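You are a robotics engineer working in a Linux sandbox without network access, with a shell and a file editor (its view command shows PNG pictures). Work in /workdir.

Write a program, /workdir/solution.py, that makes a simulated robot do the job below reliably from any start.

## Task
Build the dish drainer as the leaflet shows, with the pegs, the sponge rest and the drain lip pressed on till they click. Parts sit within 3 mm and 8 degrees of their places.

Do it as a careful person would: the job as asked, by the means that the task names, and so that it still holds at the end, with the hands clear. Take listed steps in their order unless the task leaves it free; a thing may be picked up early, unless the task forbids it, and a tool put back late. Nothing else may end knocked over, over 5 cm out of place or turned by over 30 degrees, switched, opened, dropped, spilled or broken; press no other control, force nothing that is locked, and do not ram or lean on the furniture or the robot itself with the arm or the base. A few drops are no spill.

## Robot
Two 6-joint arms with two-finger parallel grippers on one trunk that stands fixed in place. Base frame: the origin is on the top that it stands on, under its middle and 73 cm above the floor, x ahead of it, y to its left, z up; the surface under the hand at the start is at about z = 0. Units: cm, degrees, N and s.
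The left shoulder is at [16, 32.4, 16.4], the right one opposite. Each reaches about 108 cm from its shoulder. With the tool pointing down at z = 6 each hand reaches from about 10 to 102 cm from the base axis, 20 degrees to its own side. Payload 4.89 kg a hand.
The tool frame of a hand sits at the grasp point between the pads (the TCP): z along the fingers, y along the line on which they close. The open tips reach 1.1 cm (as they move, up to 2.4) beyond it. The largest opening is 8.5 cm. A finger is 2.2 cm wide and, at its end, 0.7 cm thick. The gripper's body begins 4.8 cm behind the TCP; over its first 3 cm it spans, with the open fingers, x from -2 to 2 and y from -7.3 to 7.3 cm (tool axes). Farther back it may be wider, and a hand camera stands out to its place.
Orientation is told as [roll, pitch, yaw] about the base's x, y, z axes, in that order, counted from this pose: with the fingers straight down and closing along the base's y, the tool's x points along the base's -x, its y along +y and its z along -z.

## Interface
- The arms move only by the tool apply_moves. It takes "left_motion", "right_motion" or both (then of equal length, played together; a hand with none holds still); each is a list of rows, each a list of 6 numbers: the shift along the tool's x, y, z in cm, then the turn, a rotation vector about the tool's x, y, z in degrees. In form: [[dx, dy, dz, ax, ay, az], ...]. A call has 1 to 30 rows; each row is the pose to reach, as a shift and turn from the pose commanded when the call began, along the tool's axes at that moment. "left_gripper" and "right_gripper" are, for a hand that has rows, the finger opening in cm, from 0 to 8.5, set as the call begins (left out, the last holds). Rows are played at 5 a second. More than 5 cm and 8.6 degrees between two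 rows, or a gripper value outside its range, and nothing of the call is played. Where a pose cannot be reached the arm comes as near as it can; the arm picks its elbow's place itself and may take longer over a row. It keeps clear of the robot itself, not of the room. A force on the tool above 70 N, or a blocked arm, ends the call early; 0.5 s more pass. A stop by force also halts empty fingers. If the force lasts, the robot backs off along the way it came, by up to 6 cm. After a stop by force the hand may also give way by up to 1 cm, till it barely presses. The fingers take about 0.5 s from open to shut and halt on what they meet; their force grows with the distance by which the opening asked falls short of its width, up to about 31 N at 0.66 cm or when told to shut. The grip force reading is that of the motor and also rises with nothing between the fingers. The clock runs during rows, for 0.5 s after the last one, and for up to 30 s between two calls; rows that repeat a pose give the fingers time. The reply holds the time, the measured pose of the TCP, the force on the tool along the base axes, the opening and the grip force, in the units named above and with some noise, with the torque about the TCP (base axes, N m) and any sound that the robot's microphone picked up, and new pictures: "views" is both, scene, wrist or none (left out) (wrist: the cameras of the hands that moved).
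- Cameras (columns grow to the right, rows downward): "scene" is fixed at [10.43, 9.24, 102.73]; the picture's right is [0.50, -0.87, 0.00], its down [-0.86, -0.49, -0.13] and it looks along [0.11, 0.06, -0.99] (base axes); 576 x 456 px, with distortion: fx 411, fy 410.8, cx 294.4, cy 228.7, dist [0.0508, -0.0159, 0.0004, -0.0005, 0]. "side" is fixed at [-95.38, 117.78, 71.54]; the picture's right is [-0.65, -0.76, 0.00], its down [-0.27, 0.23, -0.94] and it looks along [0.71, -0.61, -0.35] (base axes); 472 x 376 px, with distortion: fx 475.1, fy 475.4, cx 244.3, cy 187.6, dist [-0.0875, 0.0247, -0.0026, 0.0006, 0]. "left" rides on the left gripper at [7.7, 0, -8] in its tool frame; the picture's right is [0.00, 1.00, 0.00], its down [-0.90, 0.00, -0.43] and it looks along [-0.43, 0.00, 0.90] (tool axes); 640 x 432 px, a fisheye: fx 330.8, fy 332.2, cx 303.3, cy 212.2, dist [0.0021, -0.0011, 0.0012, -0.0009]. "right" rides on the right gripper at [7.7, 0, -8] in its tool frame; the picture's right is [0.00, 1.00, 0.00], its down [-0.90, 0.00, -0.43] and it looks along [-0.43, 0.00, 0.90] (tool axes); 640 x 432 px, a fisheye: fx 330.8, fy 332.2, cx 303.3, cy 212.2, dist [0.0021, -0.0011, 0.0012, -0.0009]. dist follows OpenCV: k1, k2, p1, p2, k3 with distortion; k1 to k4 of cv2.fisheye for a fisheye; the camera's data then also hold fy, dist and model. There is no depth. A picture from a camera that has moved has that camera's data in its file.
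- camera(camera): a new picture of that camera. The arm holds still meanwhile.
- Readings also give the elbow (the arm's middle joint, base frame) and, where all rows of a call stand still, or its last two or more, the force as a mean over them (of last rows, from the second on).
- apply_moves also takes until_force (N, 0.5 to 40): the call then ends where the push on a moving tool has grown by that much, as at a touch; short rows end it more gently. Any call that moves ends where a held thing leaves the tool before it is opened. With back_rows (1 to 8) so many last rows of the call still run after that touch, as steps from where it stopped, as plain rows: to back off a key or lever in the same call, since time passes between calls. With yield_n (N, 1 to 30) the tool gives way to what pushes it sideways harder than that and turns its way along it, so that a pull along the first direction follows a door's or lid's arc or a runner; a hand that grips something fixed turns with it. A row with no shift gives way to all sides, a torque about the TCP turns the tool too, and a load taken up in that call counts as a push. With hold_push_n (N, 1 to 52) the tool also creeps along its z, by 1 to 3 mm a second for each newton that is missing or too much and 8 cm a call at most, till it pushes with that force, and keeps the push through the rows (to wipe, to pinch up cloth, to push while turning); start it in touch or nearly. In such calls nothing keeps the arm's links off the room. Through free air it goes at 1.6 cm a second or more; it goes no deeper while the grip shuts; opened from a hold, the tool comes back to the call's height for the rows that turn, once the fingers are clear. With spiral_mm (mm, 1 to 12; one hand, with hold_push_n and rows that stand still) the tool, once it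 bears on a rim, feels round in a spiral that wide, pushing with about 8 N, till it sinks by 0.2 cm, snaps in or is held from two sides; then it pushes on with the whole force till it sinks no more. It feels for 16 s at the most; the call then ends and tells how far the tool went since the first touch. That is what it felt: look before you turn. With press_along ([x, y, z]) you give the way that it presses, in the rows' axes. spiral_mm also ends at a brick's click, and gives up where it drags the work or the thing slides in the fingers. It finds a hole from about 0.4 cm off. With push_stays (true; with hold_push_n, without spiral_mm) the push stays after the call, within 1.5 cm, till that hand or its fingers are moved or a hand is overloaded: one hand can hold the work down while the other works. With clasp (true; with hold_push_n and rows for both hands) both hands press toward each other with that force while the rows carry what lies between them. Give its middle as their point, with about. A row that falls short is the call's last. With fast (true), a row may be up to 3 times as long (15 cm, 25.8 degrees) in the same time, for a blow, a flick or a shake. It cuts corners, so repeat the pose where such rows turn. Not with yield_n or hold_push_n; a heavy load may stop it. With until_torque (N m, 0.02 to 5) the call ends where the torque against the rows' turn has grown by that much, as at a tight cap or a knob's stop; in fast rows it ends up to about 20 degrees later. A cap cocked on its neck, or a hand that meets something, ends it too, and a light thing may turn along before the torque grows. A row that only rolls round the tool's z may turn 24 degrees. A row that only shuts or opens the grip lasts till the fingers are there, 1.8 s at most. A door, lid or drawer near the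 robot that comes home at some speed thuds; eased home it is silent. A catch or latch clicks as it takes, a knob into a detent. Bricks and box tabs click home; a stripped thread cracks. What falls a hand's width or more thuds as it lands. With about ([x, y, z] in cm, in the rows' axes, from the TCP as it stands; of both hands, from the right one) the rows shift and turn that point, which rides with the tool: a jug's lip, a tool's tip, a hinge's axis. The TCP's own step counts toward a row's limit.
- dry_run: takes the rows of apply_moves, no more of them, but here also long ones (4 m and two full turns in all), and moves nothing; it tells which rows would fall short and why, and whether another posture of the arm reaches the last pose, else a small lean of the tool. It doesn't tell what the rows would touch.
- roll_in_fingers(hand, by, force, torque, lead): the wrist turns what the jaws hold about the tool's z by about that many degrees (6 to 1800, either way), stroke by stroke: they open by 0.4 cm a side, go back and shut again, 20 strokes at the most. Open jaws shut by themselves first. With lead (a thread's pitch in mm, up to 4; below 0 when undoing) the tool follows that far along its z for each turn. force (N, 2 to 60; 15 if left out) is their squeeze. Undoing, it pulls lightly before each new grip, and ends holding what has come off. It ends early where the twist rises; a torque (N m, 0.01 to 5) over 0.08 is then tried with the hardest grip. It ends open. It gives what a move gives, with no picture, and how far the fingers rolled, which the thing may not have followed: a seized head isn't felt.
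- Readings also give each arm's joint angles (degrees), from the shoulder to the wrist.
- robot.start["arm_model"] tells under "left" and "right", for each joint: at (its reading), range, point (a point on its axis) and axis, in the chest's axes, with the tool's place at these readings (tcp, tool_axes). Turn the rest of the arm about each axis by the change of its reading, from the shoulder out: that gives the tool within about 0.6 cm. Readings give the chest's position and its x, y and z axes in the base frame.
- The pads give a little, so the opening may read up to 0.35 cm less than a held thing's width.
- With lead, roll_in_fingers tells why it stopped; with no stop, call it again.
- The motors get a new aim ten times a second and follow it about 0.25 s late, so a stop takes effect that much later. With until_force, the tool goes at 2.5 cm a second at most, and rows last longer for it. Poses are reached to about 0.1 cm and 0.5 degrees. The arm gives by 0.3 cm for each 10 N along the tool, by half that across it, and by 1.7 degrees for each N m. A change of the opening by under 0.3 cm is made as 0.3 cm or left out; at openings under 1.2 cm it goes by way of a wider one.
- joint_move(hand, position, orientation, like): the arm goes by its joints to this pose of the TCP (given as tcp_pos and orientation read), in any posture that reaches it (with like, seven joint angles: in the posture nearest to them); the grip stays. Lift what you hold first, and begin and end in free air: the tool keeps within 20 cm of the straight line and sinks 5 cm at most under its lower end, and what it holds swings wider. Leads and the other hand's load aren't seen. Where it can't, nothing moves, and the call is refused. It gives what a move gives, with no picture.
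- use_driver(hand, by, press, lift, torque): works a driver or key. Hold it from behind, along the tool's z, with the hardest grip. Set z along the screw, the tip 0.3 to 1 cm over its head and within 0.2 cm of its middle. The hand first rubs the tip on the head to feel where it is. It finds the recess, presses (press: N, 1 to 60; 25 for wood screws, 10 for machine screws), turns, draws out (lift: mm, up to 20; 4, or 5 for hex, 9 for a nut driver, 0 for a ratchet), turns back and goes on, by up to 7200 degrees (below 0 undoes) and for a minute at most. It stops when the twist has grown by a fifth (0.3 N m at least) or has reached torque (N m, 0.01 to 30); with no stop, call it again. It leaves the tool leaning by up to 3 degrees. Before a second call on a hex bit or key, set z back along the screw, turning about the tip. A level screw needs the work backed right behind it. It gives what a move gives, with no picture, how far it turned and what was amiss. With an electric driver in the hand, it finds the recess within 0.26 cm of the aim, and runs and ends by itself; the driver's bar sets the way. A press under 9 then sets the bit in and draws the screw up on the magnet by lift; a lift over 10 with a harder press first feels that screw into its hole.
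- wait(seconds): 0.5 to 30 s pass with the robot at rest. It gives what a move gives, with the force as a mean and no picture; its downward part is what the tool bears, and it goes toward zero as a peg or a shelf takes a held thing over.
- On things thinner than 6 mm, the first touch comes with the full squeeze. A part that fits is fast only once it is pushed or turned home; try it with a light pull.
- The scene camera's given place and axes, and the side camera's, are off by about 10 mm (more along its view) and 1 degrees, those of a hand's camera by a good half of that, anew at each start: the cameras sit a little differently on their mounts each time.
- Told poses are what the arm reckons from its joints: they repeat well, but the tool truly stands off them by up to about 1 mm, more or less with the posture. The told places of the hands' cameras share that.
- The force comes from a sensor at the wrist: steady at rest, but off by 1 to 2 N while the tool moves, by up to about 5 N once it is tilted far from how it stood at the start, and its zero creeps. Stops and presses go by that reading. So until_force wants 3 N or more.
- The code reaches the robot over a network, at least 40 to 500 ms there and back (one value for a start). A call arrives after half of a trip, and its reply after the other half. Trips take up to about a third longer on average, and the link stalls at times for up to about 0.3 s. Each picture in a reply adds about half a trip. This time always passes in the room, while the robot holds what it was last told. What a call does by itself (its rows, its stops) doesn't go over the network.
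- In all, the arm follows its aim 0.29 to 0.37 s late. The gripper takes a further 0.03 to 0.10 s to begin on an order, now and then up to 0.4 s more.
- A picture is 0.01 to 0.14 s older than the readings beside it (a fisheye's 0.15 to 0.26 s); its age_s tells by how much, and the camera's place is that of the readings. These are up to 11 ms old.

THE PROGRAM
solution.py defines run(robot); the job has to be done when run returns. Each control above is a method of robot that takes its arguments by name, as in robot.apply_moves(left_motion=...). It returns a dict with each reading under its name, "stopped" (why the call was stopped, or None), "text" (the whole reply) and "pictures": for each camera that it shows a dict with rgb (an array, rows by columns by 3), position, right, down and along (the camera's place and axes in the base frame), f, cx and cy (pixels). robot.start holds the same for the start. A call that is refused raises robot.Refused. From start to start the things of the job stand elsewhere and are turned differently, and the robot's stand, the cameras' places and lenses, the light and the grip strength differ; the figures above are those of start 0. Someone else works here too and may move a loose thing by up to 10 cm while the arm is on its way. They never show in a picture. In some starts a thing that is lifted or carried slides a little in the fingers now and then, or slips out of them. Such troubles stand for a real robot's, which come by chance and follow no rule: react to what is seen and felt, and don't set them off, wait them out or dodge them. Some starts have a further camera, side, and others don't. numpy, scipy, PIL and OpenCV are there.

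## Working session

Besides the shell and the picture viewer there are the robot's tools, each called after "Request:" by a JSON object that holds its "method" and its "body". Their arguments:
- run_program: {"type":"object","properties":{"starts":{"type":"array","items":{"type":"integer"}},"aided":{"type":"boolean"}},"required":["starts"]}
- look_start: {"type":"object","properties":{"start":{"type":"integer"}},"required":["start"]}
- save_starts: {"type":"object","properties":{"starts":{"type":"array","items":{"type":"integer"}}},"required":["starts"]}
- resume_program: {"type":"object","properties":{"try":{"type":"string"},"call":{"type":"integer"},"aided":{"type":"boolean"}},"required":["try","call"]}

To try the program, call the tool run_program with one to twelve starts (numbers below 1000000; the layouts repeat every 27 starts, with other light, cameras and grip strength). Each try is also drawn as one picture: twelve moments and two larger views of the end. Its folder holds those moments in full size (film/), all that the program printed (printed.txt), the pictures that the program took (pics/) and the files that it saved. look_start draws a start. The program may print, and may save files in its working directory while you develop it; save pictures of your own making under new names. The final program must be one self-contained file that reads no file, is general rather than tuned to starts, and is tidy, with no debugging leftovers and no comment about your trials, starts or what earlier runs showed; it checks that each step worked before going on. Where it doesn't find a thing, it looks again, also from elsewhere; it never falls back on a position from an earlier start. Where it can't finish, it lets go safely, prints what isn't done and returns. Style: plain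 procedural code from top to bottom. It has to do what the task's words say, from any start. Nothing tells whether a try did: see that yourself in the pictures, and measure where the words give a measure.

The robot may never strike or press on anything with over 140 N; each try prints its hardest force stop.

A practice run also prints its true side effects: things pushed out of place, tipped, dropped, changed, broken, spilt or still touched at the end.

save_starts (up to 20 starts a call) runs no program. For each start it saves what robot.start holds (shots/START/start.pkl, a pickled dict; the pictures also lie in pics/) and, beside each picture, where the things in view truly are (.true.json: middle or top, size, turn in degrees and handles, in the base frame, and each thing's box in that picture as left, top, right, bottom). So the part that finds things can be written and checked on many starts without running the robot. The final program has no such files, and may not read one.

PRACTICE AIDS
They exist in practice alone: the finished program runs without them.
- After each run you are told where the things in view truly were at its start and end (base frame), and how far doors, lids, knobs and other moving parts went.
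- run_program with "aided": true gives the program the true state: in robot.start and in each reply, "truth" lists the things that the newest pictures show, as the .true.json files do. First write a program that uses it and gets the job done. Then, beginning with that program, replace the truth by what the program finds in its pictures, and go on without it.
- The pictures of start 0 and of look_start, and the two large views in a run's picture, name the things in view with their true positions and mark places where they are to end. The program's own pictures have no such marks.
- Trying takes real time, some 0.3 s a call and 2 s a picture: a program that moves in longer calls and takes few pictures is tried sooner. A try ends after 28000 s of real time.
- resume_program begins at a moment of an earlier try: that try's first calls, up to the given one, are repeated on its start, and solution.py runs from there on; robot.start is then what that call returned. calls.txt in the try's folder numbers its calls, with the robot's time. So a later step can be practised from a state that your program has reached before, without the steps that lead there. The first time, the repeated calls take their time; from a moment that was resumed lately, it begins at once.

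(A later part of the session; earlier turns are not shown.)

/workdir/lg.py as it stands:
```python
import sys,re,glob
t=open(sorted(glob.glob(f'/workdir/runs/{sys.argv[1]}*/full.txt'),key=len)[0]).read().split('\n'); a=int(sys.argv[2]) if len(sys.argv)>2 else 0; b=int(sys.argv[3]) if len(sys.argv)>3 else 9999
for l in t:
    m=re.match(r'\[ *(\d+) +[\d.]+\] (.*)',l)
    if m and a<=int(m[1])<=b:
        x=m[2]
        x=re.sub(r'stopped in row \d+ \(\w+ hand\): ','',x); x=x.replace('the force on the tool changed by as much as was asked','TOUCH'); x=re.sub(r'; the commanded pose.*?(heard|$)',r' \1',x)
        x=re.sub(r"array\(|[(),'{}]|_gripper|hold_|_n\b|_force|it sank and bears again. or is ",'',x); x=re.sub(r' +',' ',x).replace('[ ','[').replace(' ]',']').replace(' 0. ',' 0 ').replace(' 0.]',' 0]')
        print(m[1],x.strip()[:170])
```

Request:
{"method": "run_program", "body": {"starts": [20,1,22,26,6,19,2,3,5,7,9,11], "aided": true}}

```text
start 20: the program ran to its end; ended at 1085 s after 368 calls; force stops 0; side effects: none; picture: runs/032_start20/film.png
truly, at the start (base frame, cm): drainer base middle [27.3, 9.5, 1.5], turned 0.0 degrees; plate hoop middle [21.1, 33.4, 4.8], turned -87.0 degrees; plate hoop middle [21.3, 29.8, 4.8], turned -87.0 degrees; plate hoop middle [21.5, 26.2, 4.8], turned -87.0 degrees; plate hoop middle [21.7, 22.6, 4.8], turned -87.0 degrees; cutlery holder middle [17.7, -10.9, 4.3], turned -65.0 degrees; cutlery divider middle [29.2, -29.2, 5.4], turned -57.0 degrees; bottle peg middle [30.1, 33.9, 6.3], turned 93.0 degrees; bottle peg middle [30.3, 30.3, 6.3], turned 93.0 degrees; bottle peg middle [30.5, 26.7, 6.3], turned 93.0 degrees; bottle peg middle [30.7, 23.1, 6.3], turned 93.0 degrees; sponge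 rest middle [38.7, -17.6, 1.4], turned -116.0 degrees; drain lip middle [18.1, -31.9, 0.8], turned -151.0 degrees; drainer leaflet middle [60.6, 8.6, 13.3], turned -92.0 degrees; slotted block middle [29.2, -29.2, 1.2], turned -57.0 degrees; packing block middle [24.0, 28.1, 1.6], turned -87.0 degrees
truly, at the end (base frame, cm): drainer base middle [27.3, 9.5, 1.5], turned 0.0 degrees; plate hoop middle [23.7, 11.0, 5.0], turned -179.0 degrees; plate hoop middle [20.3, 10.9, 5.0], turned -179.0 degrees; plate hoop middle [16.9, 10.9, 5.0], turned 0.0 degrees; plate hoop middle [13.5, 10.8, 5.0], turned -180.0 degrees; cutlery holder middle [39.5, 14.4, 6.3], turned 1.0 degrees; cutlery divider middle [39.5, 14.4, 7.4], turned 1.0 degrees; bottle peg middle [33.1, 5.5, 6.5], turned 1.0 degrees; bottle peg middle [27.7, 5.5, 6.5], turned 0.0 degrees; bottle peg middle [33.1, 14.0, 6.5], turned 110.0 degrees; bottle peg middle [27.6, 13.9, 6.5], turned 120.0 degrees; sponge rest middle [39.5, 5.1, 3.4], turned 0.0 degrees; drain lip middle [18.7, 0.2, 2.8], turned 0.0 degrees
The dish drainer is built.
[ 40  177.8]   >> shift STEP cpu 131
[168  525.5] TROUBLE hoop 2 in insert INJECTED drop at [21.3  29.73 17.7 ]
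[292  851.9] TROUBLE peg 3 in insert INJECTED drop at [33.07 14.03 22.2 ]
[368 1084.8] END mm li2 re1 ho1 di1 ho2 ho1 ho1 ho0 pe1 pe1 pe0 pe0
[368 1084.8] END cpu 225

start 1: the program ran to its end; ended at 1543 s after 530 calls; force stops 0; side effects: none; picture: runs/032_start1/film.png
truly, at the start (base frame, cm): drainer base middle [31.9, 15.8, 1.5], turned -89.0 degrees; plate hoop middle [32.7, 49.0, 4.8], turned -95.0 degrees; plate hoop middle [32.4, 45.4, 4.8], turned -95.0 degrees; plate hoop middle [32.1, 41.8, 4.8], turned -95.0 degrees; plate hoop middle [31.8, 38.2, 4.8], turned -95.0 degrees; cutlery holder middle [13.5, 11.0, 4.3], turned 23.0 degrees; cutlery divider middle [39.7, -15.8, 5.4], turned -57.0 degrees; bottle peg middle [41.7, 48.2, 6.3], turned 85.0 degrees; bottle peg middle [41.4, 44.6, 6.3], turned 85.0 degrees; bottle peg middle [41.1, 41.0, 6.3], turned 85.0 degrees; bottle peg middle [40.8, 37.4, 6.3], turned 85.0 degrees; sponge rest middle [35.8, -5.1, 1.4], turned -85.0 degrees; drain lip middle [15.5, -24.0, 0.8], turned -164.0 degrees; filter housing middle [34.0, 87.5, 6.2], turned 90.0 degrees; drainer leaflet middle [56.2, 10.4, 13.3], turned -91.0 degrees; filter housing middle [34.0, 78.7, 6.2], turned 90.0 degrees
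truly, at the end (base frame, cm): drainer base middle [31.9, 15.8, 1.5], turned -89.0 degrees; plate hoop middle [33.4, 19.4, 5.0], turned -89.0 degrees; plate hoop middle [33.4, 22.8, 5.0], turned -89.0 degrees; plate hoop middle [33.3, 26.2, 5.0], turned -89.0 degrees; plate hoop middle [33.3, 29.6, 5.0], turned -89.0 degrees; cutlery holder middle [36.9, 3.6, 6.3], turned 91.0 degrees; cutlery divider middle [36.9, 3.6, 7.4], turned -89.0 degrees; bottle peg middle [36.5, 10.0, 6.5], turned 0.0 degrees; bottle peg middle [36.5, 15.5, 6.5], turned 31.0 degrees; bottle peg middle [27.9, 15.5, 6.5], turned -159.0 degrees; bottle peg middle [28.0, 9.9, 6.5], turned 1.0 degrees; sponge rest middle [27.5, 3.5, 3.4], turned -90.0 degrees; drain lip middle [22.6, 24.4, 2.8], turned -89.0 degrees
The dish drainer is built.
[ 50  214.0]   >> shift STEP cpu 132
[180  548.0] TROUBLE hoop 2 in insert INJECTED drop at [33.04 30.36 17.68]
[327  902.4] TROUBLE peg 3 in insert INJECTED drop at [37.45 32.59 22.16]
[358 1017.0]   >> take_lying STEP cpu 236
[363 1039.7] TROUBLE peg 3 in pick the peg 3 is not between the fingers
[382 1104.0]   >> take_lying STEP cpu 258
[387 1124.4] TROUBLE peg 3 in pick the peg 3 is not between the fingers
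[406 1188.1]   >> take_lying STEP cpu 280
[412 1216.5] TROUBLE peg 3 in pick the peg 3 is not between the fingers
[450 1334.8]   >> take_lying STEP cpu 306
[508 1491.3]   >> return_to STEP cpu 318
[530 1542.2] END mm li1 re1 ho1 di1 ho1 ho1 ho1 ho1 pe1 pe1 pe1 pe0
[530 1542.2] END cpu 323

start 22: the program ran to its end; ended at 1397 s after 436 calls; force stops 0; side effects: none; picture: runs/032_start22/film.png
truly, at the start (base frame, cm): drainer base middle [26.8, 16.6, 1.5], turned -151.0 degrees; plate hoop middle [35.2, 50.3, 4.8], turned -89.0 degrees; plate hoop middle [35.3, 46.7, 4.8], turned -89.0 degrees; plate hoop middle [35.4, 43.1, 4.8], turned -89.0 degrees; plate hoop middle [35.5, 39.5, 4.8], turned -89.0 degrees; cutlery holder middle [35.3, -7.1, 4.3], turned 98.0 degrees; cutlery divider middle [33.5, -15.5, 5.4], turned -79.0 degrees; bottle peg middle [44.2, 50.5, 6.3], turned 91.0 degrees; bottle peg middle [44.3, 46.9, 6.3], turned 91.0 degrees; bottle peg middle [44.4, 43.3, 6.3], turned 91.0 degrees; bottle peg middle [44.5, 39.7, 6.3], turned 91.0 degrees; sponge rest middle [35.8, -29.6, 1.4], turned -153.0 degrees; drain lip middle [13.7, -23.7, 0.8], turned 17.0 degrees; filter housing middle [34.0, 78.7, 6.2], turned 90.0 degrees; filter housing middle [34.0, 87.5, 6.2], turned 90.0 degrees; inlet elbow middle [25.8, 82.7, 2.0], turned -90.0 degrees
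truly, at the end (base frame, cm): drainer base middle [26.8, 16.5, 1.5], turned -150.0 degrees; plate hoop middle [39.5, 21.9, 5.0], turned -150.0 degrees; plate hoop middle [36.6, 20.3, 5.0], turned -150.0 degrees; plate hoop middle [33.7, 18.6, 5.0], turned -150.0 degrees; plate hoop middle [30.7, 16.9, 5.0], turned -150.0 degrees; cutlery holder middle [18.7, 6.3, 6.3], turned 30.0 degrees; cutlery divider middle [18.6, 6.2, 7.4], turned 29.0 degrees; bottle peg middle [28.8, 12.4, 6.5], turned 0.0 degrees; bottle peg middle [23.9, 9.7, 6.5], turned 0.0 degrees; bottle peg middle [24.6, 19.8, 6.5], turned 29.0 degrees; bottle peg middle [19.8, 17.0, 6.5], turned 29.0 degrees; sponge rest middle [14.0, 14.4, 3.4], turned 29.0 degrees; drain lip middle [29.8, 28.8, 2.8], turned -150.0 degrees
The dish drainer is built.
[ 50  216.8]   >> shift STEP cpu 121
[ 60  258.9] TROUBLE lip in follow the lip slipped out of the fingers
[128  494.6] TROUBLE holder in follow the holder slipped out of the fingers
[146  580.0] TROUBLE holder in inspect_holder the holder's ribs cannot be seen
[164  629.6] TROUBLE holder in insert INJECTED drop at [33.33 -1.72 11.19]
[216  803.7] TROUBLE divider in insert INJECTED drop at [ 31.36 -12.41  19.  ]
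[436 1396.7] END mm li1 re2 ho1 di1 ho2 ho1 ho1 ho1 pe1 pe1 pe1 pe1
[436 1396.7] END cpu 298

start 26: the program ran to its end; ended at 1179 s after 418 calls; force stops 0; side effects: none; picture: runs/032_start26/film.png
truly, at the start (base frame, cm): drainer base middle [35.8, -6.0, 1.5], turned 69.0 degrees; plate hoop middle [30.9, 31.7, 4.8], turned -88.0 degrees; plate hoop middle [31.0, 28.1, 4.8], turned -88.0 degrees; plate hoop middle [31.2, 24.5, 4.8], turned -88.0 degrees; plate hoop middle [31.3, 20.9, 4.8], turned -88.0 degrees; cutlery holder middle [26.8, -37.5, 4.3], turned 99.0 degrees; cutlery divider middle [41.9, -33.7, 5.4], turned -104.0 degrees; bottle peg middle [39.9, 32.1, 6.3], turned 92.0 degrees; bottle peg middle [40.0, 28.5, 6.3], turned 92.0 degrees; bottle peg middle [40.2, 24.9, 6.3], turned 92.0 degrees; bottle peg middle [40.3, 21.3, 6.3], turned 92.0 degrees; sponge rest middle [15.3, -5.5, 1.4], turned -164.0 degrees; drain lip middle [3.7, -20.3, 0.8], turned -141.0 degrees; drainer leaflet middle [61.9, -5.0, 13.3], turned -90.0 degrees; slotted block middle [41.9, -33.7, 1.2], turned -104.0 degrees; packing block middle [33.7, 26.4, 1.6], turned -88.0 degrees
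truly, at the end (base frame, cm): drainer base middle [35.2, -6.0, 1.5], turned 68.0 degrees; plate hoop middle [32.6, -8.8, 5.0], turned -112.0 degrees; plate hoop middle [31.3, -12.0, 5.0], turned -112.0 degrees; plate hoop middle [30.0, -15.2, 5.0], turned -111.0 degrees; plate hoop middle [28.8, -18.3, 5.0], turned -112.0 degrees; cutlery holder middle [35.2, 7.0, 6.3], turned -112.0 degrees; cutlery divider middle [35.2, 7.0, 7.4], turned -112.0 degrees; bottle peg middle [41.1, -2.1, 6.5], turned 8.0 degrees; bottle peg middle [33.2, 0.9, 6.5], turned 68.0 degrees; bottle peg middle [39.1, -7.3, 6.5], turned 68.0 degrees; bottle peg middle [31.2, -4.1, 6.5], turned 71.0 degrees; sponge rest middle [43.9, 3.6, 3.4], turned -112.0 degrees; drain lip middle [40.6, -17.6, 2.8], turned 68.0 degrees
The dish drainer is built.
[ 91  315.9] TROUBLE holder in insert INJECTED drop at [32.31 -8.54 11.25]
[219  648.5] TROUBLE hoop 3 in insert INJECTED drop at [ 30.07 -10.72  20.73]
[263  817.6]   >> take_lying STEP cpu 244
[402 1142.1]   >> return_to STEP cpu 271
[418 1179.0] END mm li2 re1 ho2 di2 ho2 ho1 ho1 ho1 pe1 pe1 pe2 pe0
[418 1179.0] END cpu 278

start 6: the program ran to its end; ended at 2460 s after 676 calls; force stops 0; side effects: none; picture: runs/032_start6/film.png
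truly, at the start (base frame, cm): drainer base middle [29.1, 2.7, 1.5], turned -13.0 degrees; plate hoop middle [24.3, 34.3, 4.8], turned -104.0 degrees; plate hoop middle [23.5, 30.8, 4.8], turned -104.0 degrees; plate hoop middle [22.6, 27.3, 4.8], turned -104.0 degrees; plate hoop middle [21.7, 23.8, 4.8], turned -104.0 degrees; cutlery holder middle [40.6, -19.9, 4.3], turned 128.0 degrees; cutlery divider middle [29.1, -20.0, 5.4], turned -112.0 degrees; bottle peg middle [33.1, 32.1, 6.3], turned 76.0 degrees; bottle peg middle [32.2, 28.6, 6.3], turned 76.0 degrees; bottle peg middle [31.3, 25.1, 6.3], turned 76.0 degrees; bottle peg middle [30.4, 21.6, 6.3], turned 76.0 degrees; sponge rest middle [33.7, -33.1, 1.4], turned 86.0 degrees; drain lip middle [24.7, -36.6, 0.8], turned 79.0 degrees; drainer leaflet middle [60.4, 5.9, 13.3], turned -88.0 degrees; packing block middle [25.5, 28.4, 1.6], turned -104.0 degrees; slotted block middle [29.1, -20.0, 1.2], turned -112.0 degrees
truly, at the end (base frame, cm): drainer base middle [29.2, 2.4, 1.5], turned -13.0 degrees; plate hoop middle [26.0, 4.7, 5.0], turned 167.0 degrees; plate hoop middle [22.7, 5.4, 5.0], turned 167.0 degrees; plate hoop middle [64.8, 44.8, 0.3], turned 63.0 degrees; plate hoop middle [19.4, 6.1, 5.0], turned 168.0 degrees; cutlery holder middle [42.2, 4.4, 6.3], turned 168.0 degrees; cutlery divider middle [42.1, 4.3, 7.4], turned -12.0 degrees; bottle peg middle [33.1, 32.1, 6.3], turned 76.0 degrees; bottle peg middle [32.2, 28.6, 6.3], turned 76.0 degrees; bottle peg middle [31.3, 25.1, 6.3], turned 76.0 degrees; bottle peg middle [30.5, 21.6, 6.3], turned 76.0 degrees; sponge rest middle [40.1, -4.7, 3.4], turned 168.0 degrees; drain lip middle [18.7, -4.7, 2.8], turned -13.0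 degrees
Stopped, as the hoop 3 is not where it was. Not fitted: hoop 3, peg 1, peg 2, peg 3, peg 4.
[511 1770.9]   >> take_lying STEP cpu 499
[514 1789.5] TROUBLE hoop 3 in pick the hoop 3 is not where it was
[533 1862.8]   >> take_lying STEP cpu 530
[536 1880.3] TROUBLE hoop 3 in pick the hoop 3 is not where it was
[549 1924.5]   >> take_lying STEP cpu 550
[552 1942.2] TROUBLE hoop 3 in pick the hoop 3 is not where it was
[571 2015.5]   >> take_lying STEP cpu 583
[574 2034.3] TROUBLE hoop 3 in pick the hoop 3 is not where it was
[593 2108.1]   >> take_lying STEP cpu 614
[596 2125.5] TROUBLE hoop 3 in pick the hoop 3 is not where it was
[615 2196.8]   >> take_lying STEP cpu 644
[618 2215.4] TROUBLE hoop 3 in pick the hoop 3 is not where it was
[637 2287.8]   >> take_lying STEP cpu 674
[640 2305.0] TROUBLE hoop 3 in pick the hoop 3 is not where it was
[671 2433.1]   >> take_lying STEP cpu 725
[674 2451.5] TROUBLE hoop 3 in pick the hoop 3 is not where it was
[676 2459.7] END mm li2 re1 ho1 di1 ho34 ho1 ho0 ho0 pe149 pe232 pe170 pe246
[676 2459.7] END cpu 726

start 19: the program ran to its end; ended at 1025 s after 352 calls; force stops 0; side effects: none; picture: runs/032_start19/film.png
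truly, at the start (base frame, cm): drainer base middle [19.6, 5.2, 1.5], turned 76.0 degrees; plate hoop middle [32.8, 41.7, 4.8], turned -113.0 degrees; plate hoop middle [31.4, 38.4, 4.8], turned -113.0 degrees; plate hoop middle [29.9, 35.1, 4.8], turned -113.0 degrees; plate hoop middle [28.5, 31.8, 4.8], turned -113.0 degrees; cutlery holder middle [39.0, -19.5, 4.3], turned 162.0 degrees; cutlery divider middle [28.4, -28.7, 5.4], turned -52.0 degrees; bottle peg middle [41.1, 38.1, 6.3], turned 67.0 degrees; bottle peg middle [39.6, 34.8, 6.3], turned 67.0 degrees; bottle peg middle [38.2, 31.5, 6.3], turned 67.0 degrees; bottle peg middle [36.8, 28.2, 6.3], turned 67.0 degrees; sponge rest middle [42.0, 0.8, 1.4], turned 129.0 degrees; drain lip middle [9.9, -18.7, 0.8], turned -32.0 degrees; drainer leaflet middle [60.3, 12.7, 13.3], turned -89.0 degrees; packing block middle [33.0, 35.8, 1.6], turned -113.0 degrees; filter housing middle [34.0, 59.9, 6.2], turned 90.0 degrees
truly, at the end (base frame, cm): drainer base middle [19.6, 5.0, 1.5], turned 76.0 degrees; plate hoop middle [16.5, -1.5, 5.0], turned -104.0 degrees; plate hoop middle [17.3, 1.8, 5.0], turned -104.0 degrees; plate hoop middle [15.7, -4.7, 5.0], turned -104.0 degrees; plate hoop middle [14.8, -8.0, 5.0], turned -105.0 degrees; cutlery holder middle [17.9, 18.0, 6.3], turned -104.0 degrees; cutlery divider middle [18.0, 18.1, 7.4], turned 76.0 degrees; bottle peg middle [23.6, 4.3, 6.5], turned -14.0 degrees; bottle peg middle [24.9, 9.6, 6.5], turned 16.0 degrees; bottle peg middle [15.4, 6.3, 6.5], turned -15.0 degrees; bottle peg middle [16.7, 11.7, 6.5], turned 15.0 degrees; sponge rest middle [27.0, 15.7, 3.4], turned 76.0 degrees; drain lip middle [26.5, -5.7, 2.8], turned 75.0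 degrees
The dish drainer is built.
[ 69  256.8] TROUBLE rest in insert INJECTED drop at [29.23 13.69  6.32]
[145  477.7] TROUBLE divider in insert INJECTED drop at [21.71  1.54 19.  ]
[352 1024.8] END mm li2 re2 ho0 di1 ho0 ho1 ho1 ho1 pe1 pe1 pe1 pe1
[352 1024.8] END cpu 228

start 2: the program ran to its end; ended at 1562 s after 417 calls; force stops 0; side effects: none; picture: runs/032_start2/film.png
truly, at the start (base frame, cm): drainer base middle [30.2, -29.1, 1.5], turned -41.0 degrees; plate hoop middle [20.7, 6.0, 4.8], turned -65.0 degrees; plate hoop middle [22.3, 2.7, 4.8], turned -65.0 degrees; plate hoop middle [23.8, -0.5, 4.8], turned -65.0 degrees; plate hoop middle [25.3, -3.8, 4.8], turned -65.0 degrees; cutlery holder middle [55.1, -56.3, 4.3], turned -45.0 degrees; cutlery divider middle [34.1, -56.6, 5.4], turned -68.0 degrees; bottle peg middle [28.9, 9.8, 6.3], turned 115.0 degrees; bottle peg middle [30.4, 6.5, 6.3], turned 115.0 degrees; bottle peg middle [31.9, 3.3, 6.3], turned 115.0 degrees; bottle peg middle [33.5, 0.0, 6.3], turned 115.0 degrees; sponge rest middle [19.5, -56.3, 1.4], turned 126.0 degrees; drain lip middle [37.8, -67.0, 0.8], turned -107.0 degrees; drainer leaflet middle [59.7, -27.6, 13.3], turned -91.0 degrees; packing block middle [25.3, 2.2, 1.6], turned -65.0 degrees; filter housing middle [34.0, 29.9, 6.2], turned 90.0 degrees
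truly, at the end (base frame, cm): drainer base middle [30.2, -29.1, 1.5], turned -41.0 degrees; plate hoop middle [20.7, 6.0, 4.8], turned -65.0 degrees; plate hoop middle [22.3, 2.7, 4.8], turned -65.0 degrees; plate hoop middle [23.8, -0.5, 4.8], turned -65.0 degrees; plate hoop middle [25.3, -3.8, 4.8], turned -65.0 degrees; cutlery holder middle [42.6, -33.5, 6.3], turned -41.0 degrees; cutlery divider middle [43.9, -40.2, 1.3], turned -41.0 degrees; bottle peg middle [28.9, 9.8, 6.3], turned 115.0 degrees; bottle peg middle [30.4, 6.5, 6.3], turned 115.0 degrees; bottle peg middle [31.9, 3.3, 6.3], turned 115.0 degrees; bottle peg middle [33.5, 0.0, 6.3], turned 115.0 degrees; sponge rest middle [36.5, -40.5, 3.4], turned 139.0 degrees; drain lip middle [17.6, -30.4, 2.8], turned -41.0 degrees
Stopped, as the divider lies where the fingers cannot take it. Not fitted: divider, hoop 1, hoop 2, hoop 3, hoop 4, peg 1, peg 2, peg 3, peg 4.
[284 1047.5] TROUBLE divider in take_lying the divider lies where the fingers cannot take it
[310 1136.2]   >> take_lying STEP cpu 332
[310 1136.2]   >> slide_out STEP cpu 332
[314 1164.3] TROUBLE divider in take_lying the divider lies where the fingers cannot take it
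[340 1251.3]   >> take_lying STEP cpu 356
[340 1251.3]   >> slide_out STEP cpu 356
[340 1251.3] TROUBLE divider in take_lying the divider lies where the fingers cannot take it
[365 1348.0]   >> take_lying STEP cpu 382
[365 1348.0]   >> slide_out STEP cpu 383
[365 1348.0] TROUBLE divider in take_lying the divider lies where the fingers cannot take it
[390 1445.8]   >> take_lying STEP cpu 408
[390 1445.8]   >> slide_out STEP cpu 408
[390 1445.8] TROUBLE divider in take_lying the divider lies where the fingers cannot take it
[415 1541.4]   >> take_lying STEP cpu 432
[415 1541.4]   >> slide_out STEP cpu 432
[415 1541.4] TROUBLE divider in take_lying the divider lies where the fingers cannot take it
[417 1561.9] END mm li1 re1 ho0 di92/90 ho158 ho175 ho196 ho220 pe259 pe328 pe298 pe360
[417 1561.9] END cpu 434

start 3: the program ran to its end; ended at 939 s after 352 calls; force stops 0; side effects: none; picture: runs/032_start3/film.png
truly, at the start (base frame, cm): drainer base middle [32.3, -17.6, 1.5], turned -84.0 degrees; plate hoop middle [19.3, 20.5, 4.8], turned -114.0 degrees; plate hoop middle [17.8, 17.2, 4.8], turned -114.0 degrees; plate hoop middle [16.4, 13.9, 4.8], turned -114.0 degrees; plate hoop middle [14.9, 10.6, 4.8], turned -114.0 degrees; cutlery holder middle [8.1, -15.9, 4.3], turned -175.0 degrees; cutlery divider middle [35.2, -46.9, 5.4], turned -80.0 degrees; bottle peg middle [27.5, 16.8, 6.3], turned 66.0 degrees; bottle peg middle [26.1, 13.5, 6.3], turned 66.0 degrees; bottle peg middle [24.6, 10.2, 6.3], turned 66.0 degrees; bottle peg middle [23.2, 6.9, 6.3], turned 66.0 degrees; sponge rest middle [49.3, -44.5, 1.4], turned 7.0 degrees; drain lip middle [24.2, -55.3, 0.8], turned -89.0 degrees; drainer leaflet middle [60.1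, -5.4, 13.3], turned -91.0 degrees; slotted block middle [35.2, -46.9, 1.2], turned -80.0 degrees
truly, at the end (base frame, cm): drainer base middle [32.3, -17.6, 1.5], turned -84.0 degrees; plate hoop middle [32.4, -3.8, 5.0], turned -84.0 degrees; plate hoop middle [32.8, -7.1, 5.0], turned -85.0 degrees; plate hoop middle [33.1, -10.5, 5.0], turned -84.0 degrees; plate hoop middle [33.5, -13.9, 5.0], turned -84.0 degrees; cutlery holder middle [38.3, -29.2, 6.3], turned 96.0 degrees; cutlery divider middle [38.3, -29.3, 7.4], turned -84.0 degrees; bottle peg middle [36.9, -17.5, 6.5], turned 14.0 degrees; bottle peg middle [37.4, -23.0, 6.5], turned 5.0 degrees; bottle peg middle [28.4, -18.3, 6.5], turned 36.0 degrees; bottle peg middle [29.0, -23.8, 6.5], turned 8.0 degrees; sponge rest middle [29.1, -30.2, 3.4], turned 96.0 degrees; drain lip middle [22.2, -9.9, 2.8], turned -84.0 degrees
The dish drainer is built.
[138  416.2] TROUBLE hoop 1 in insert INJECTED drop at [32.42 -3.72 20.68]
[146  438.4]   >> return_to STEP cpu 144
[242  642.4] TROUBLE peg 1 in insert INJECTED drop at [30.57  5.43 22.16]
[352  938.5] END mm li1 re1 ho1 di1 ho1 ho1 ho0 ho1 pe1 pe0 pe1 pe1
[352  938.5] END cpu 202

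start 5: the program ran to its end; ended at 994 s after 359 calls; force stops 0; side effects: none; picture: runs/032_start5/film.png
truly, at the start (base frame, cm): drainer base middle [25.6, -2.7, 1.5], turned 162.0 degrees; plate hoop middle [28.8, 34.5, 4.8], turned -98.0 degrees; plate hoop middle [28.3, 31.0, 4.8], turned -98.0 degrees; plate hoop middle [27.8, 27.4, 4.8], turned -98.0 degrees; plate hoop middle [27.3, 23.8, 4.8], turned -98.0 degrees; cutlery holder middle [36.2, -22.8, 4.3], turned 128.0 degrees; cutlery divider middle [22.0, -30.1, 5.4], turned -75.0 degrees; bottle peg middle [37.7, 33.3, 6.3], turned 82.0 degrees; bottle peg middle [37.2, 29.7, 6.3], turned 82.0 degrees; bottle peg middle [36.7, 26.2, 6.3], turned 82.0 degrees; bottle peg middle [36.2, 22.6, 6.3], turned 82.0 degrees; sponge rest middle [10.1, -28.6, 1.4], turned 50.0 degrees; drain lip middle [41.2, -36.0, 0.8], turned -18.0 degrees; drainer leaflet middle [56.4, 2.2, 13.3], turned -89.0 degrees; packing block middle [30.6, 28.8, 1.6], turned -98.0 degrees; slotted block middle [22.0, -30.1, 1.2], turned -75.0 degrees
truly, at the end (base frame, cm): drainer base middle [25.6, -2.7, 1.5], turned 162.0 degrees; plate hoop middle [38.2, -8.5, 5.0], turned 162.0 degrees; plate hoop middle [34.9, -7.4, 5.0], turned 162.0 degrees; plate hoop middle [31.7, -6.4, 5.0], turned 162.0 degrees; plate hoop middle [28.5, -5.3, 5.0], turned 162.0 degrees; cutlery holder middle [12.5, -3.5, 6.3], turned 162.0 degrees; cutlery divider middle [12.5, -3.5, 7.4], turned -17.0 degrees; bottle peg middle [26.5, 1.2, 6.5], turned 12.0 degrees; bottle peg middle [21.3, 2.8, 6.5], turned -19.0 degrees; bottle peg middle [23.9, -6.9, 6.5], turned -18.0 degrees; bottle peg middle [18.7, -5.2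, 6.5], turned 11.0 degrees; sponge rest middle [15.4, 5.3, 3.4], turned -18.0 degrees; drain lip middle [36.7, 3.3, 2.8], turned 162.0 degrees
The dish drainer is built.
[119  344.9] TROUBLE divider in insert INJECTED drop at [ 22.04 -30.19  19.  ]
[139  409.2]   >> take_lying STEP cpu 168
[252  707.4] TROUBLE hoop 4 in insert INJECTED drop at [27.31 21.62 15.67]
[359  994.1] END mm li0 re1 ho0 di0 ho1 ho1 ho1 ho1 pe0 pe1 pe0 pe1
[359  994.1] END cpu 210

start 7: the program ran to its end; ended at 2225 s after 620 calls; force stops 0; side effects: dd hoop3 is still touched; picture: runs/032_start7/film.png
truly, at the start (base frame, cm): drainer base middle [19.5, 16.8, 1.5], turned 8.0 degrees; plate hoop middle [32.2, 48.8, 4.8], turned -117.0 degrees; plate hoop middle [30.5, 45.6, 4.8], turned -117.0 degrees; plate hoop middle [28.9, 42.3, 4.8], turned -117.0 degrees; plate hoop middle [27.3, 39.1, 4.8], turned -117.0 degrees; cutlery holder middle [38.8, -9.2, 4.3], turned -148.0 degrees; cutlery divider middle [35.1, -17.9, 5.4], turned -105.0 degrees; bottle peg middle [40.2, 44.7, 6.3], turned 63.0 degrees; bottle peg middle [38.6, 41.5, 6.3], turned 63.0 degrees; bottle peg middle [36.9, 38.3, 6.3], turned 63.0 degrees; bottle peg middle [35.3, 35.1, 6.3], turned 63.0 degrees; sponge rest middle [21.3, -11.0, 1.4], turned 141.0 degrees; drain lip middle [21.2, -26.4, 0.8], turned 90.0 degrees; filter housing middle [34.0, 87.5, 6.2], turned 90.0 degrees; filter housing middle [34.0, 78.7, 6.2], turned 90.0 degrees; filter housing middle [34.0, 69.9, 6.2], turned 90.0 degrees
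truly, at the end (base frame, cm): drainer base middle [19.5, 16.8, 1.5], turned 8.0 degrees; plate hoop middle [15.8, 17.8, 5.0], turned -172.0 degrees; plate hoop middle [5.7, 16.3, 5.0], turned -172.0 degrees; plate hoop middle [12.4, 17.3, 5.0], turned -172.0 degrees; plate hoop middle [3.6, 31.7, 3.8], turned -100.0 degrees; cutlery holder middle [30.9, 23.3, 6.3], turned -172.0 degrees; cutlery divider middle [30.8, 23.4, 7.4], turned 8.0 degrees; bottle peg middle [40.2, 44.7, 6.3], turned 63.0 degrees; bottle peg middle [38.6, 41.5, 6.3], turned 63.0 degrees; bottle peg middle [36.9, 38.3, 6.3], turned 63.0 degrees; bottle peg middle [35.3, 35.1, 6.3], turned 63.0 degrees; sponge rest middle [32.3, 14.2, 3.4], turned -171.0 degrees; drain lip middle [12.3, 6.4, 2.8], turned 8.0 degrees
Stopped, as the hoop 4 lies where the fingers cannot take it. Not fitted: hoop 4, peg 1, peg 2, peg 3, peg 4.
[463 1652.7] TROUBLE hoop 4 in take_lying the hoop 4 lies where the fingers cannot take it
[482 1759.0]   >> take_lying STEP cpu 621
[494 1759.0]   >> slide_out STEP cpu 630
[494 1759.0] TROUBLE hoop 4 in take_lying the hoop 4 lies where the fingers cannot take it
[513 1864.0]   >> take_lying STEP cpu 674
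[525 1864.0]   >> slide_out STEP cpu 684
[525 1864.0] TROUBLE hoop 4 in take_lying the hoop 4 lies where the fingers cannot take it
[544 1965.5]   >> take_lying STEP cpu 725
[556 1965.5]   >> slide_out STEP cpu 735
[556 1965.5] TROUBLE hoop 4 in take_lying the hoop 4 lies where the fingers cannot take it
[575 2068.8]   >> take_lying STEP cpu 776
[587 2068.8]   >> slide_out STEP cpu 787
[587 2068.8] TROUBLE hoop 4 in take_lying the hoop 4 lies where the fingers cannot take it
[606 2174.9]   >> take_lying STEP cpu 832
[616 2174.9]   >> slide_out STEP cpu 842
[616 2174.9] TROUBLE hoop 4 in take_lying the hoop 4 lies where the fingers cannot take it
[620 2224.1] END mm li2 re1 ho1 di2 ho1 ho33 ho0 ho1 pe212 pe268 pe169 pe235
[620 2224.1] END cpu 854

start 9: the program ran to its end; ended at 963 s after 356 calls; force stops 0; side effects: none; picture: runs/032_start9/film.png
truly, at the start (base frame, cm): drainer base middle [24.3, -10.7, 1.5], turned -97.0 degrees; plate hoop middle [21.9, 29.4, 4.8], turned -104.0 degrees; plate hoop middle [21.0, 25.9, 4.8], turned -104.0 degrees; plate hoop middle [20.1, 22.4, 4.8], turned -104.0 degrees; plate hoop middle [19.3, 19.0, 4.8], turned -104.0 degrees; cutlery holder middle [41.8, -12.0, 4.3], turned 144.0 degrees; cutlery divider middle [31.3, -40.1, 5.4], turned -89.0 degrees; bottle peg middle [30.6, 27.3, 6.3], turned 76.0 degrees; bottle peg middle [29.7, 23.8, 6.3], turned 76.0 degrees; bottle peg middle [28.9, 20.3, 6.3], turned 76.0 degrees; bottle peg middle [28.0, 16.8, 6.3], turned 76.0 degrees; sponge rest middle [19.3, -34.2, 1.4], turned 93.0 degrees; drain lip middle [44.0, -39.7, 0.8], turned 62.0 degrees; drainer leaflet middle [60.1, -6.6, 13.3], turned -90.0 degrees; slotted block middle [31.3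, -40.1, 1.2], turned -89.0 degrees; packing block middle [23.1, 23.6, 1.6], turned -104.0 degrees
truly, at the end (base frame, cm): drainer base middle [24.3, -10.7, 1.5], turned -97.0 degrees; plate hoop middle [27.1, -0.6, 5.0], turned 83.0 degrees; plate hoop middle [27.5, 2.8, 5.0], turned -97.0 degrees; plate hoop middle [26.7, -4.0, 5.0], turned -96.0 degrees; plate hoop middle [26.3, -7.4, 5.0], turned -97.0 degrees; cutlery holder middle [27.6, -23.4, 6.3], turned 83.0 degrees; cutlery divider middle [27.6, -23.4, 7.4], turned -97.0 degrees; bottle peg middle [28.8, -11.6, 6.5], turned 24.0 degrees; bottle peg middle [20.4, -10.6, 6.5], turned 23.0 degrees; bottle peg middle [28.2, -17.0, 6.5], turned 24.0 degrees; bottle peg middle [19.7, -16.1, 6.5], turned 97.0 degrees; sponge rest middle [18.4, -22.3, 3.4], turned 83.0 degrees; drain lip middle [16.2, -1.0, 2.8], turned -97.0 degrees
The dish drainer is built.
[107  370.4] TROUBLE holder in insert INJECTED drop at [ 38.18 -14.82  11.18]
[323  877.1] TROUBLE peg 4 in insert INJECTED drop at [27.96 16.79 18.47]
[356  962.6] END mm li1 re1 ho0 di0 ho0 ho1 ho1 ho1 pe1 pe1 pe1 pe2
[356  962.6] END cpu 251

start 11: the program ran to its end; ended at 1075 s after 402 calls; force stops 0; side effects: none; picture: runs/032_start11/film.png
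truly, at the start (base frame, cm): drainer base middle [25.5, -10.6, 1.5], turned -176.0 degrees; plate hoop middle [23.2, 32.2, 4.8], turned -107.0 degrees; plate hoop middle [22.1, 28.7, 4.8], turned -107.0 degrees; plate hoop middle [21.1, 25.3, 4.8], turned -107.0 degrees; plate hoop middle [20.1, 21.8, 4.8], turned -107.0 degrees; cutlery holder middle [38.0, -27.4, 4.3], turned 35.0 degrees; cutlery divider middle [43.3, -37.2, 5.4], turned -84.0 degrees; bottle peg middle [31.8, 29.6, 6.3], turned 73.0 degrees; bottle peg middle [30.8, 26.2, 6.3], turned 73.0 degrees; bottle peg middle [29.7, 22.7, 6.3], turned 73.0 degrees; bottle peg middle [28.7, 19.3, 6.3], turned 73.0 degrees; sponge rest middle [26.8, -28.4, 1.4], turned -93.0 degrees; drain lip middle [33.6, -37.1, 0.8], turned 57.0 degrees; drainer leaflet middle [58.7, -4.2, 13.3], turned -93.0 degrees; slotted block middle [43.3, -37.2, 1.2], turned -84.0 degrees
truly, at the end (base frame, cm): drainer base middle [25.5, -10.6, 1.5], turned -177.0 degrees; plate hoop middle [39.4, -11.3, 5.0], turned -177.0 degrees; plate hoop middle [36.0, -11.4, 5.0], turned 3.0 degrees; plate hoop middle [32.6, -11.7, 5.0], turned -177.0 degrees; plate hoop middle [29.2, -11.8, 5.0], turned -176.0 degrees; cutlery holder middle [13.6, -16.1, 6.3], turned 4.0 degrees; cutlery divider middle [13.6, -16.1, 7.4], turned 3.0 degrees; bottle peg middle [25.0, -6.6, 6.5], turned 3.0 degrees; bottle peg middle [19.5, -7.0, 6.5], turned 3.0 degrees; bottle peg middle [25.5, -15.1, 6.5], turned 1.0 degrees; bottle peg middle [20.0, -15.4, 6.5], turned 67.0 degrees; sponge rest middle [13.1, -6.8, 3.4], turned 4.0 degrees; drain lip middle [33.7, -0.8, 2.8], turned -177.0 degrees
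The dish drainer is built.
[ 72  258.5] TROUBLE rest in insert INJECTED drop at [ 20.36 -18.45  10.36]
[199  605.4] TROUBLE hoop 2 in insert INJECTED drop at [35.85 -7.23 20.75]
[219  670.5]   >> take_lying STEP cpu 230
[389 1036.0]   >> return_to STEP cpu 254
[402 1075.2] END mm li2 re1 ho1 di1 ho1 ho2 ho0 ho1 pe1 pe0 pe1 pe1
[402 1075.2] END cpu 261
```

```bash
cd /workdir; python lg.py 032_start6 205 536 | grep -v "sitting\|locate base\|locate pack\|until: 3.5" | cut -c1-200 | head -90
```

```text
208 l until: 6 p [23.47 30.76 10.19] F [-0.35 -0.39 0.97] gap 2.09 |
210 l left: 0.0 p [23.48 30.75 10.19] F [-0.6 0.16 0.99] gap 0.55 |
214 held [0. 0.02 0 0. -0. 0.08] tip [-0. 0.02 0] sup 0.70 56
214 TRUE-prior tool axes [0.03 0.02 -0.02] tilt 0 prior tilt 0.4
219 l push: 10 p [22.77 5.3 10.35] F [-0.03 1.87 8.25] gap 0.55 |
223 l left: 0.0 p [22.61 5.48 9.98] F [-0.4 -0.02 1.25] gap 0.55 |
227 l left: 0.0 p [22.68 5.28 10.27] F [-0.63 0.07 0.75] gap 0.55 |
231 ===== hoop 3 cpu 212
232 pick hoop 3 left lean 10 w 0.6 cost 2.2
236 l until: 6 p [22.83 27.22 10.15] F [-1.09 0.62 1.57] gap 2.09 |
238 l left: 0.0 p [22.83 27.22 10.15] F [-1.5 0.36 1.67] gap 0.55 |
241 l left: 3.1 p [20.5 12.98 23.18] F [-0.6 1.1 0.2] gap 3.07 | heard thud
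241 TROUBLE hoop 3 in insert INJECTED drop at [20.94 16.78 17.7]
241 >> recover cpu 214
242 >> find_fallen cpu 214
265 hunt hoop 3 [20.94 16.78 0] 0.69 [3.56 21.29 0.07 -113.56 88.33] mid [6.36 24.74 0.2] true [[6.3 24.8 0.3] 90]
271 hunt hoop 3 [6.27 24.62 0] 0.66 [3.5 21.32 0.09 -128.65 87.86] mid [6.31 24.77 0.25] true [[6.3 24.8 0.3] 90]
271 ===== hoop 3 cpu 237
271 >> take_lying STEP cpu 237
273 pick hoop 3 right lean 0 w 0.6 cost 2.6
275 locate hoop 3 True [3.5 21.48 0.09 -128.56 87.86] moved [-0. -0.1 0] sup 0.50 85
277 r until: 6 p [9.31 21.93 2.56] F [-0.03 0.77 0.6] gap 2.11 |
278 locate hoop 3 True [3.5 21.27 0.09 -130.49 87.86] moved [0.01 0.13 -0.07] sup 0.45 72
279 r right: 0.0 p [9.3 21.93 2.57] F [-0.16 0.56 0.81] gap 0.55 |
280 >> hand_over cpu 239
286 study [0.06 0.12 0.27 0.8 1.48 -0.13] true-mid [[-0.01 -0.16 0.14] 27] tilt 26.2
289 study [0.01 0.16 0.16 1.76 1.94 -0.36] true-mid [[0.02 -0.14 0.11] 27] tilt 26.7
291 l left: 0.0 p [35.89 1.79 40.68] F [-2.74 -0.3 2.77] gap 0.55 | the held thing left the tool
291 TROUBLE hoop 3 in hand_over the hoop 3 slipped out of the fingers
291 >> recover cpu 240
292 >> find_fallen cpu 240
302 l left: 8.5 p [34.74 1.86 30.24] F [0.0 0.3 0.4] gap 8.52 | heard thud
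308 hunt hoop 3 [34.13 0.1 0] 0.17 [32.03 -12.02 0.29 -104.74 72.45] mid [30.63 -16.02 1.64] true []
315 hunt hoop 3 [30. 0 0] 0.21 [36.07 -4.27 1.26 -11.61 16.39] mid [36.75 -5.33 5.53] true []
321 hunt hoop 3 [49. 0 0] 0.57 [49.78 8.59 4.5 -177.88 90.82] mid [49.64 13.04 4.44] true []
329 hunt hoop 3 [49.64 12.89 0] 0.59 [49.85 10.67 4.46 -177.9 89.74] mid [49.68 15.12 4.48] true []
329 ===== hoop 3 cpu 282
329 >> take_lying STEP cpu 282
330 pick hoop 3 left lean 0 w 0.6 cost 1.1
332 locate hoop 3 False [49.85 10.67 4.46 -177.9 89.74] moved [0. 0 -0.] sup 0.22 97
332 TROUBLE hoop 3 in pick the hoop 3 is not where it was
332 >> recover cpu 283
333 >> find_fallen cpu 283
339 hunt hoop 3 [49.85 10.67 0] 0.60 [49.92 7.02 4.95 -177.9 95.28] mid [50.18 2.6 4.54] true []
345 hunt hoop 3 [50.17 2.75 0] 0.54 [50.08 6.77 4.66 -177.83 91.64] mid [50.28 2.32 4.54] true []
351 hunt hoop 3 [50.27 2.47 0] 0.55 [50.13 3.97 4.77 -177.86 92.87] mid [50.35 -0.47 4.55] true []
351 ===== hoop 3 cpu 312
351 >> take_lying STEP cpu 312
352 pick hoop 3 left lean 0 w 0.6 cost 1.3
354 locate hoop 3 True [51.62 2.52 4.77 -178.4 92.87] moved [-1.4 0.26 0.03] sup 0.48 24
356 l until: 6 p [50.76 0.45 10.4] F [-0.75 0.11 1.25] gap 2.09 |
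357 locate hoop 3 False [51.62 2.52 4.77 -178.4 92.87] moved [0. 0 -0.] sup 0.29 54
357 TROUBLE hoop 3 in pick the hoop 3 is not between the fingers
357 >> recover cpu 313
358 >> find_fallen cpu 313
364 hunt hoop 3 [51.62 2.52 0] 0.56 [50.82 -8.33 4.66 -177.93 90.25] mid [50.66 -3.88 4.64] true []
371 hunt hoop 3 [50.67 -4.03 0] 0.57 [50.33 -4.28 4.75 1.97 91.87] mid [50.52 -8.73 4.61] true []
371 ===== hoop 3 cpu 333
371 >> take_lying STEP cpu 333
372 pick hoop 3 right lean 0 w 0.6 cost 1.1
374 locate hoop 3 False [50.33 -4.28 4.75 1.97 91.87] moved [-0. 0 0] sup 0.20 97
374 TROUBLE hoop 3 in pick the hoop 3 is not where it was
374 >> recover cpu 334
375 >> find_fallen cpu 334
381 hunt hoop 3 [50.33 -4.28 0] 0.57 [50.51 -9.49 4.59 -177.97 89.67] mid [50.34 -5.04 4.61] true []
387 hunt hoop 3 [50.35 -5.19 0] 0.55 [50.51 -10.98 4.65 2.09 92.] mid [50.39 -6.53 4.5] true []
387 ===== hoop 4 cpu 356
389 pick hoop 4 left lean 0 w 0.6 cost 1.2
393 l until: 6 p [21.73 23.8 10.12] F [-0.87 -0.26 0.97] gap 2.09 |
395 l left: 0.0 p [21.73 23.8 10.14] F [-0.65 -0.05 1.38] gap 0.55 |
399 held [-0. 0.04 -0. -0.07 -0. 0.16] tip [-0. 0.05 -0.] sup 0.60 56
399 TRUE-prior tool axes [0.03 -0.04 -0.02] tilt 0 prior tilt 0.1
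404 l push: 10 p [19.43 6.08 10.32] F [-1.55 1.29 8.65] gap 0.55 |
408 ===== hoop 3 cpu 358
408 >> take_lying STEP cpu 358
410 pick hoop 3 right lean 0 w 0.6 cost 1.1
412 locate hoop 3 False [50.51 -10.98 4.65 2.09 92.] moved [0. 0 0] sup 0.23 98
412 TROUBLE hoop 3 in pick the hoop 3 is not where it was
412 >> recover cpu 359
413 >> find_fallen cpu 359
419 hunt hoop 3 [50.51 -10.98 0] 0.56 [50.35 -4.53 4.56 1.93 90.64] mid [50.52 -8.97 4.51] true []
425 hunt hoop 3 [50.51 -8.82 0] 0.61 [50.49 -10.29 4.62 -177.85 91.47] mid [50.35 -5.84 4.51] true []
425 ===== hoop 3 cpu 377
425 >> take_lying STEP cpu 377
426 pick hoop 3 right lean 0 w 0.6 cost 1.1
428 locate hoop 3 False [50.49 -10.29 4.62 -177.85 91.47] moved [0. 0 0] sup 0.21 98
428 TROUBLE hoop 3 in pick the hoop 3 is not where it was
428 >> recover cpu 378
429 >> find_fallen cpu 378
435 hunt hoop 3 [50.49 -10.29 0] 0.56 [50.3 -3.43 4.66 -177.88 89.65] mid [50.46 -7.88 4.69] true []
```

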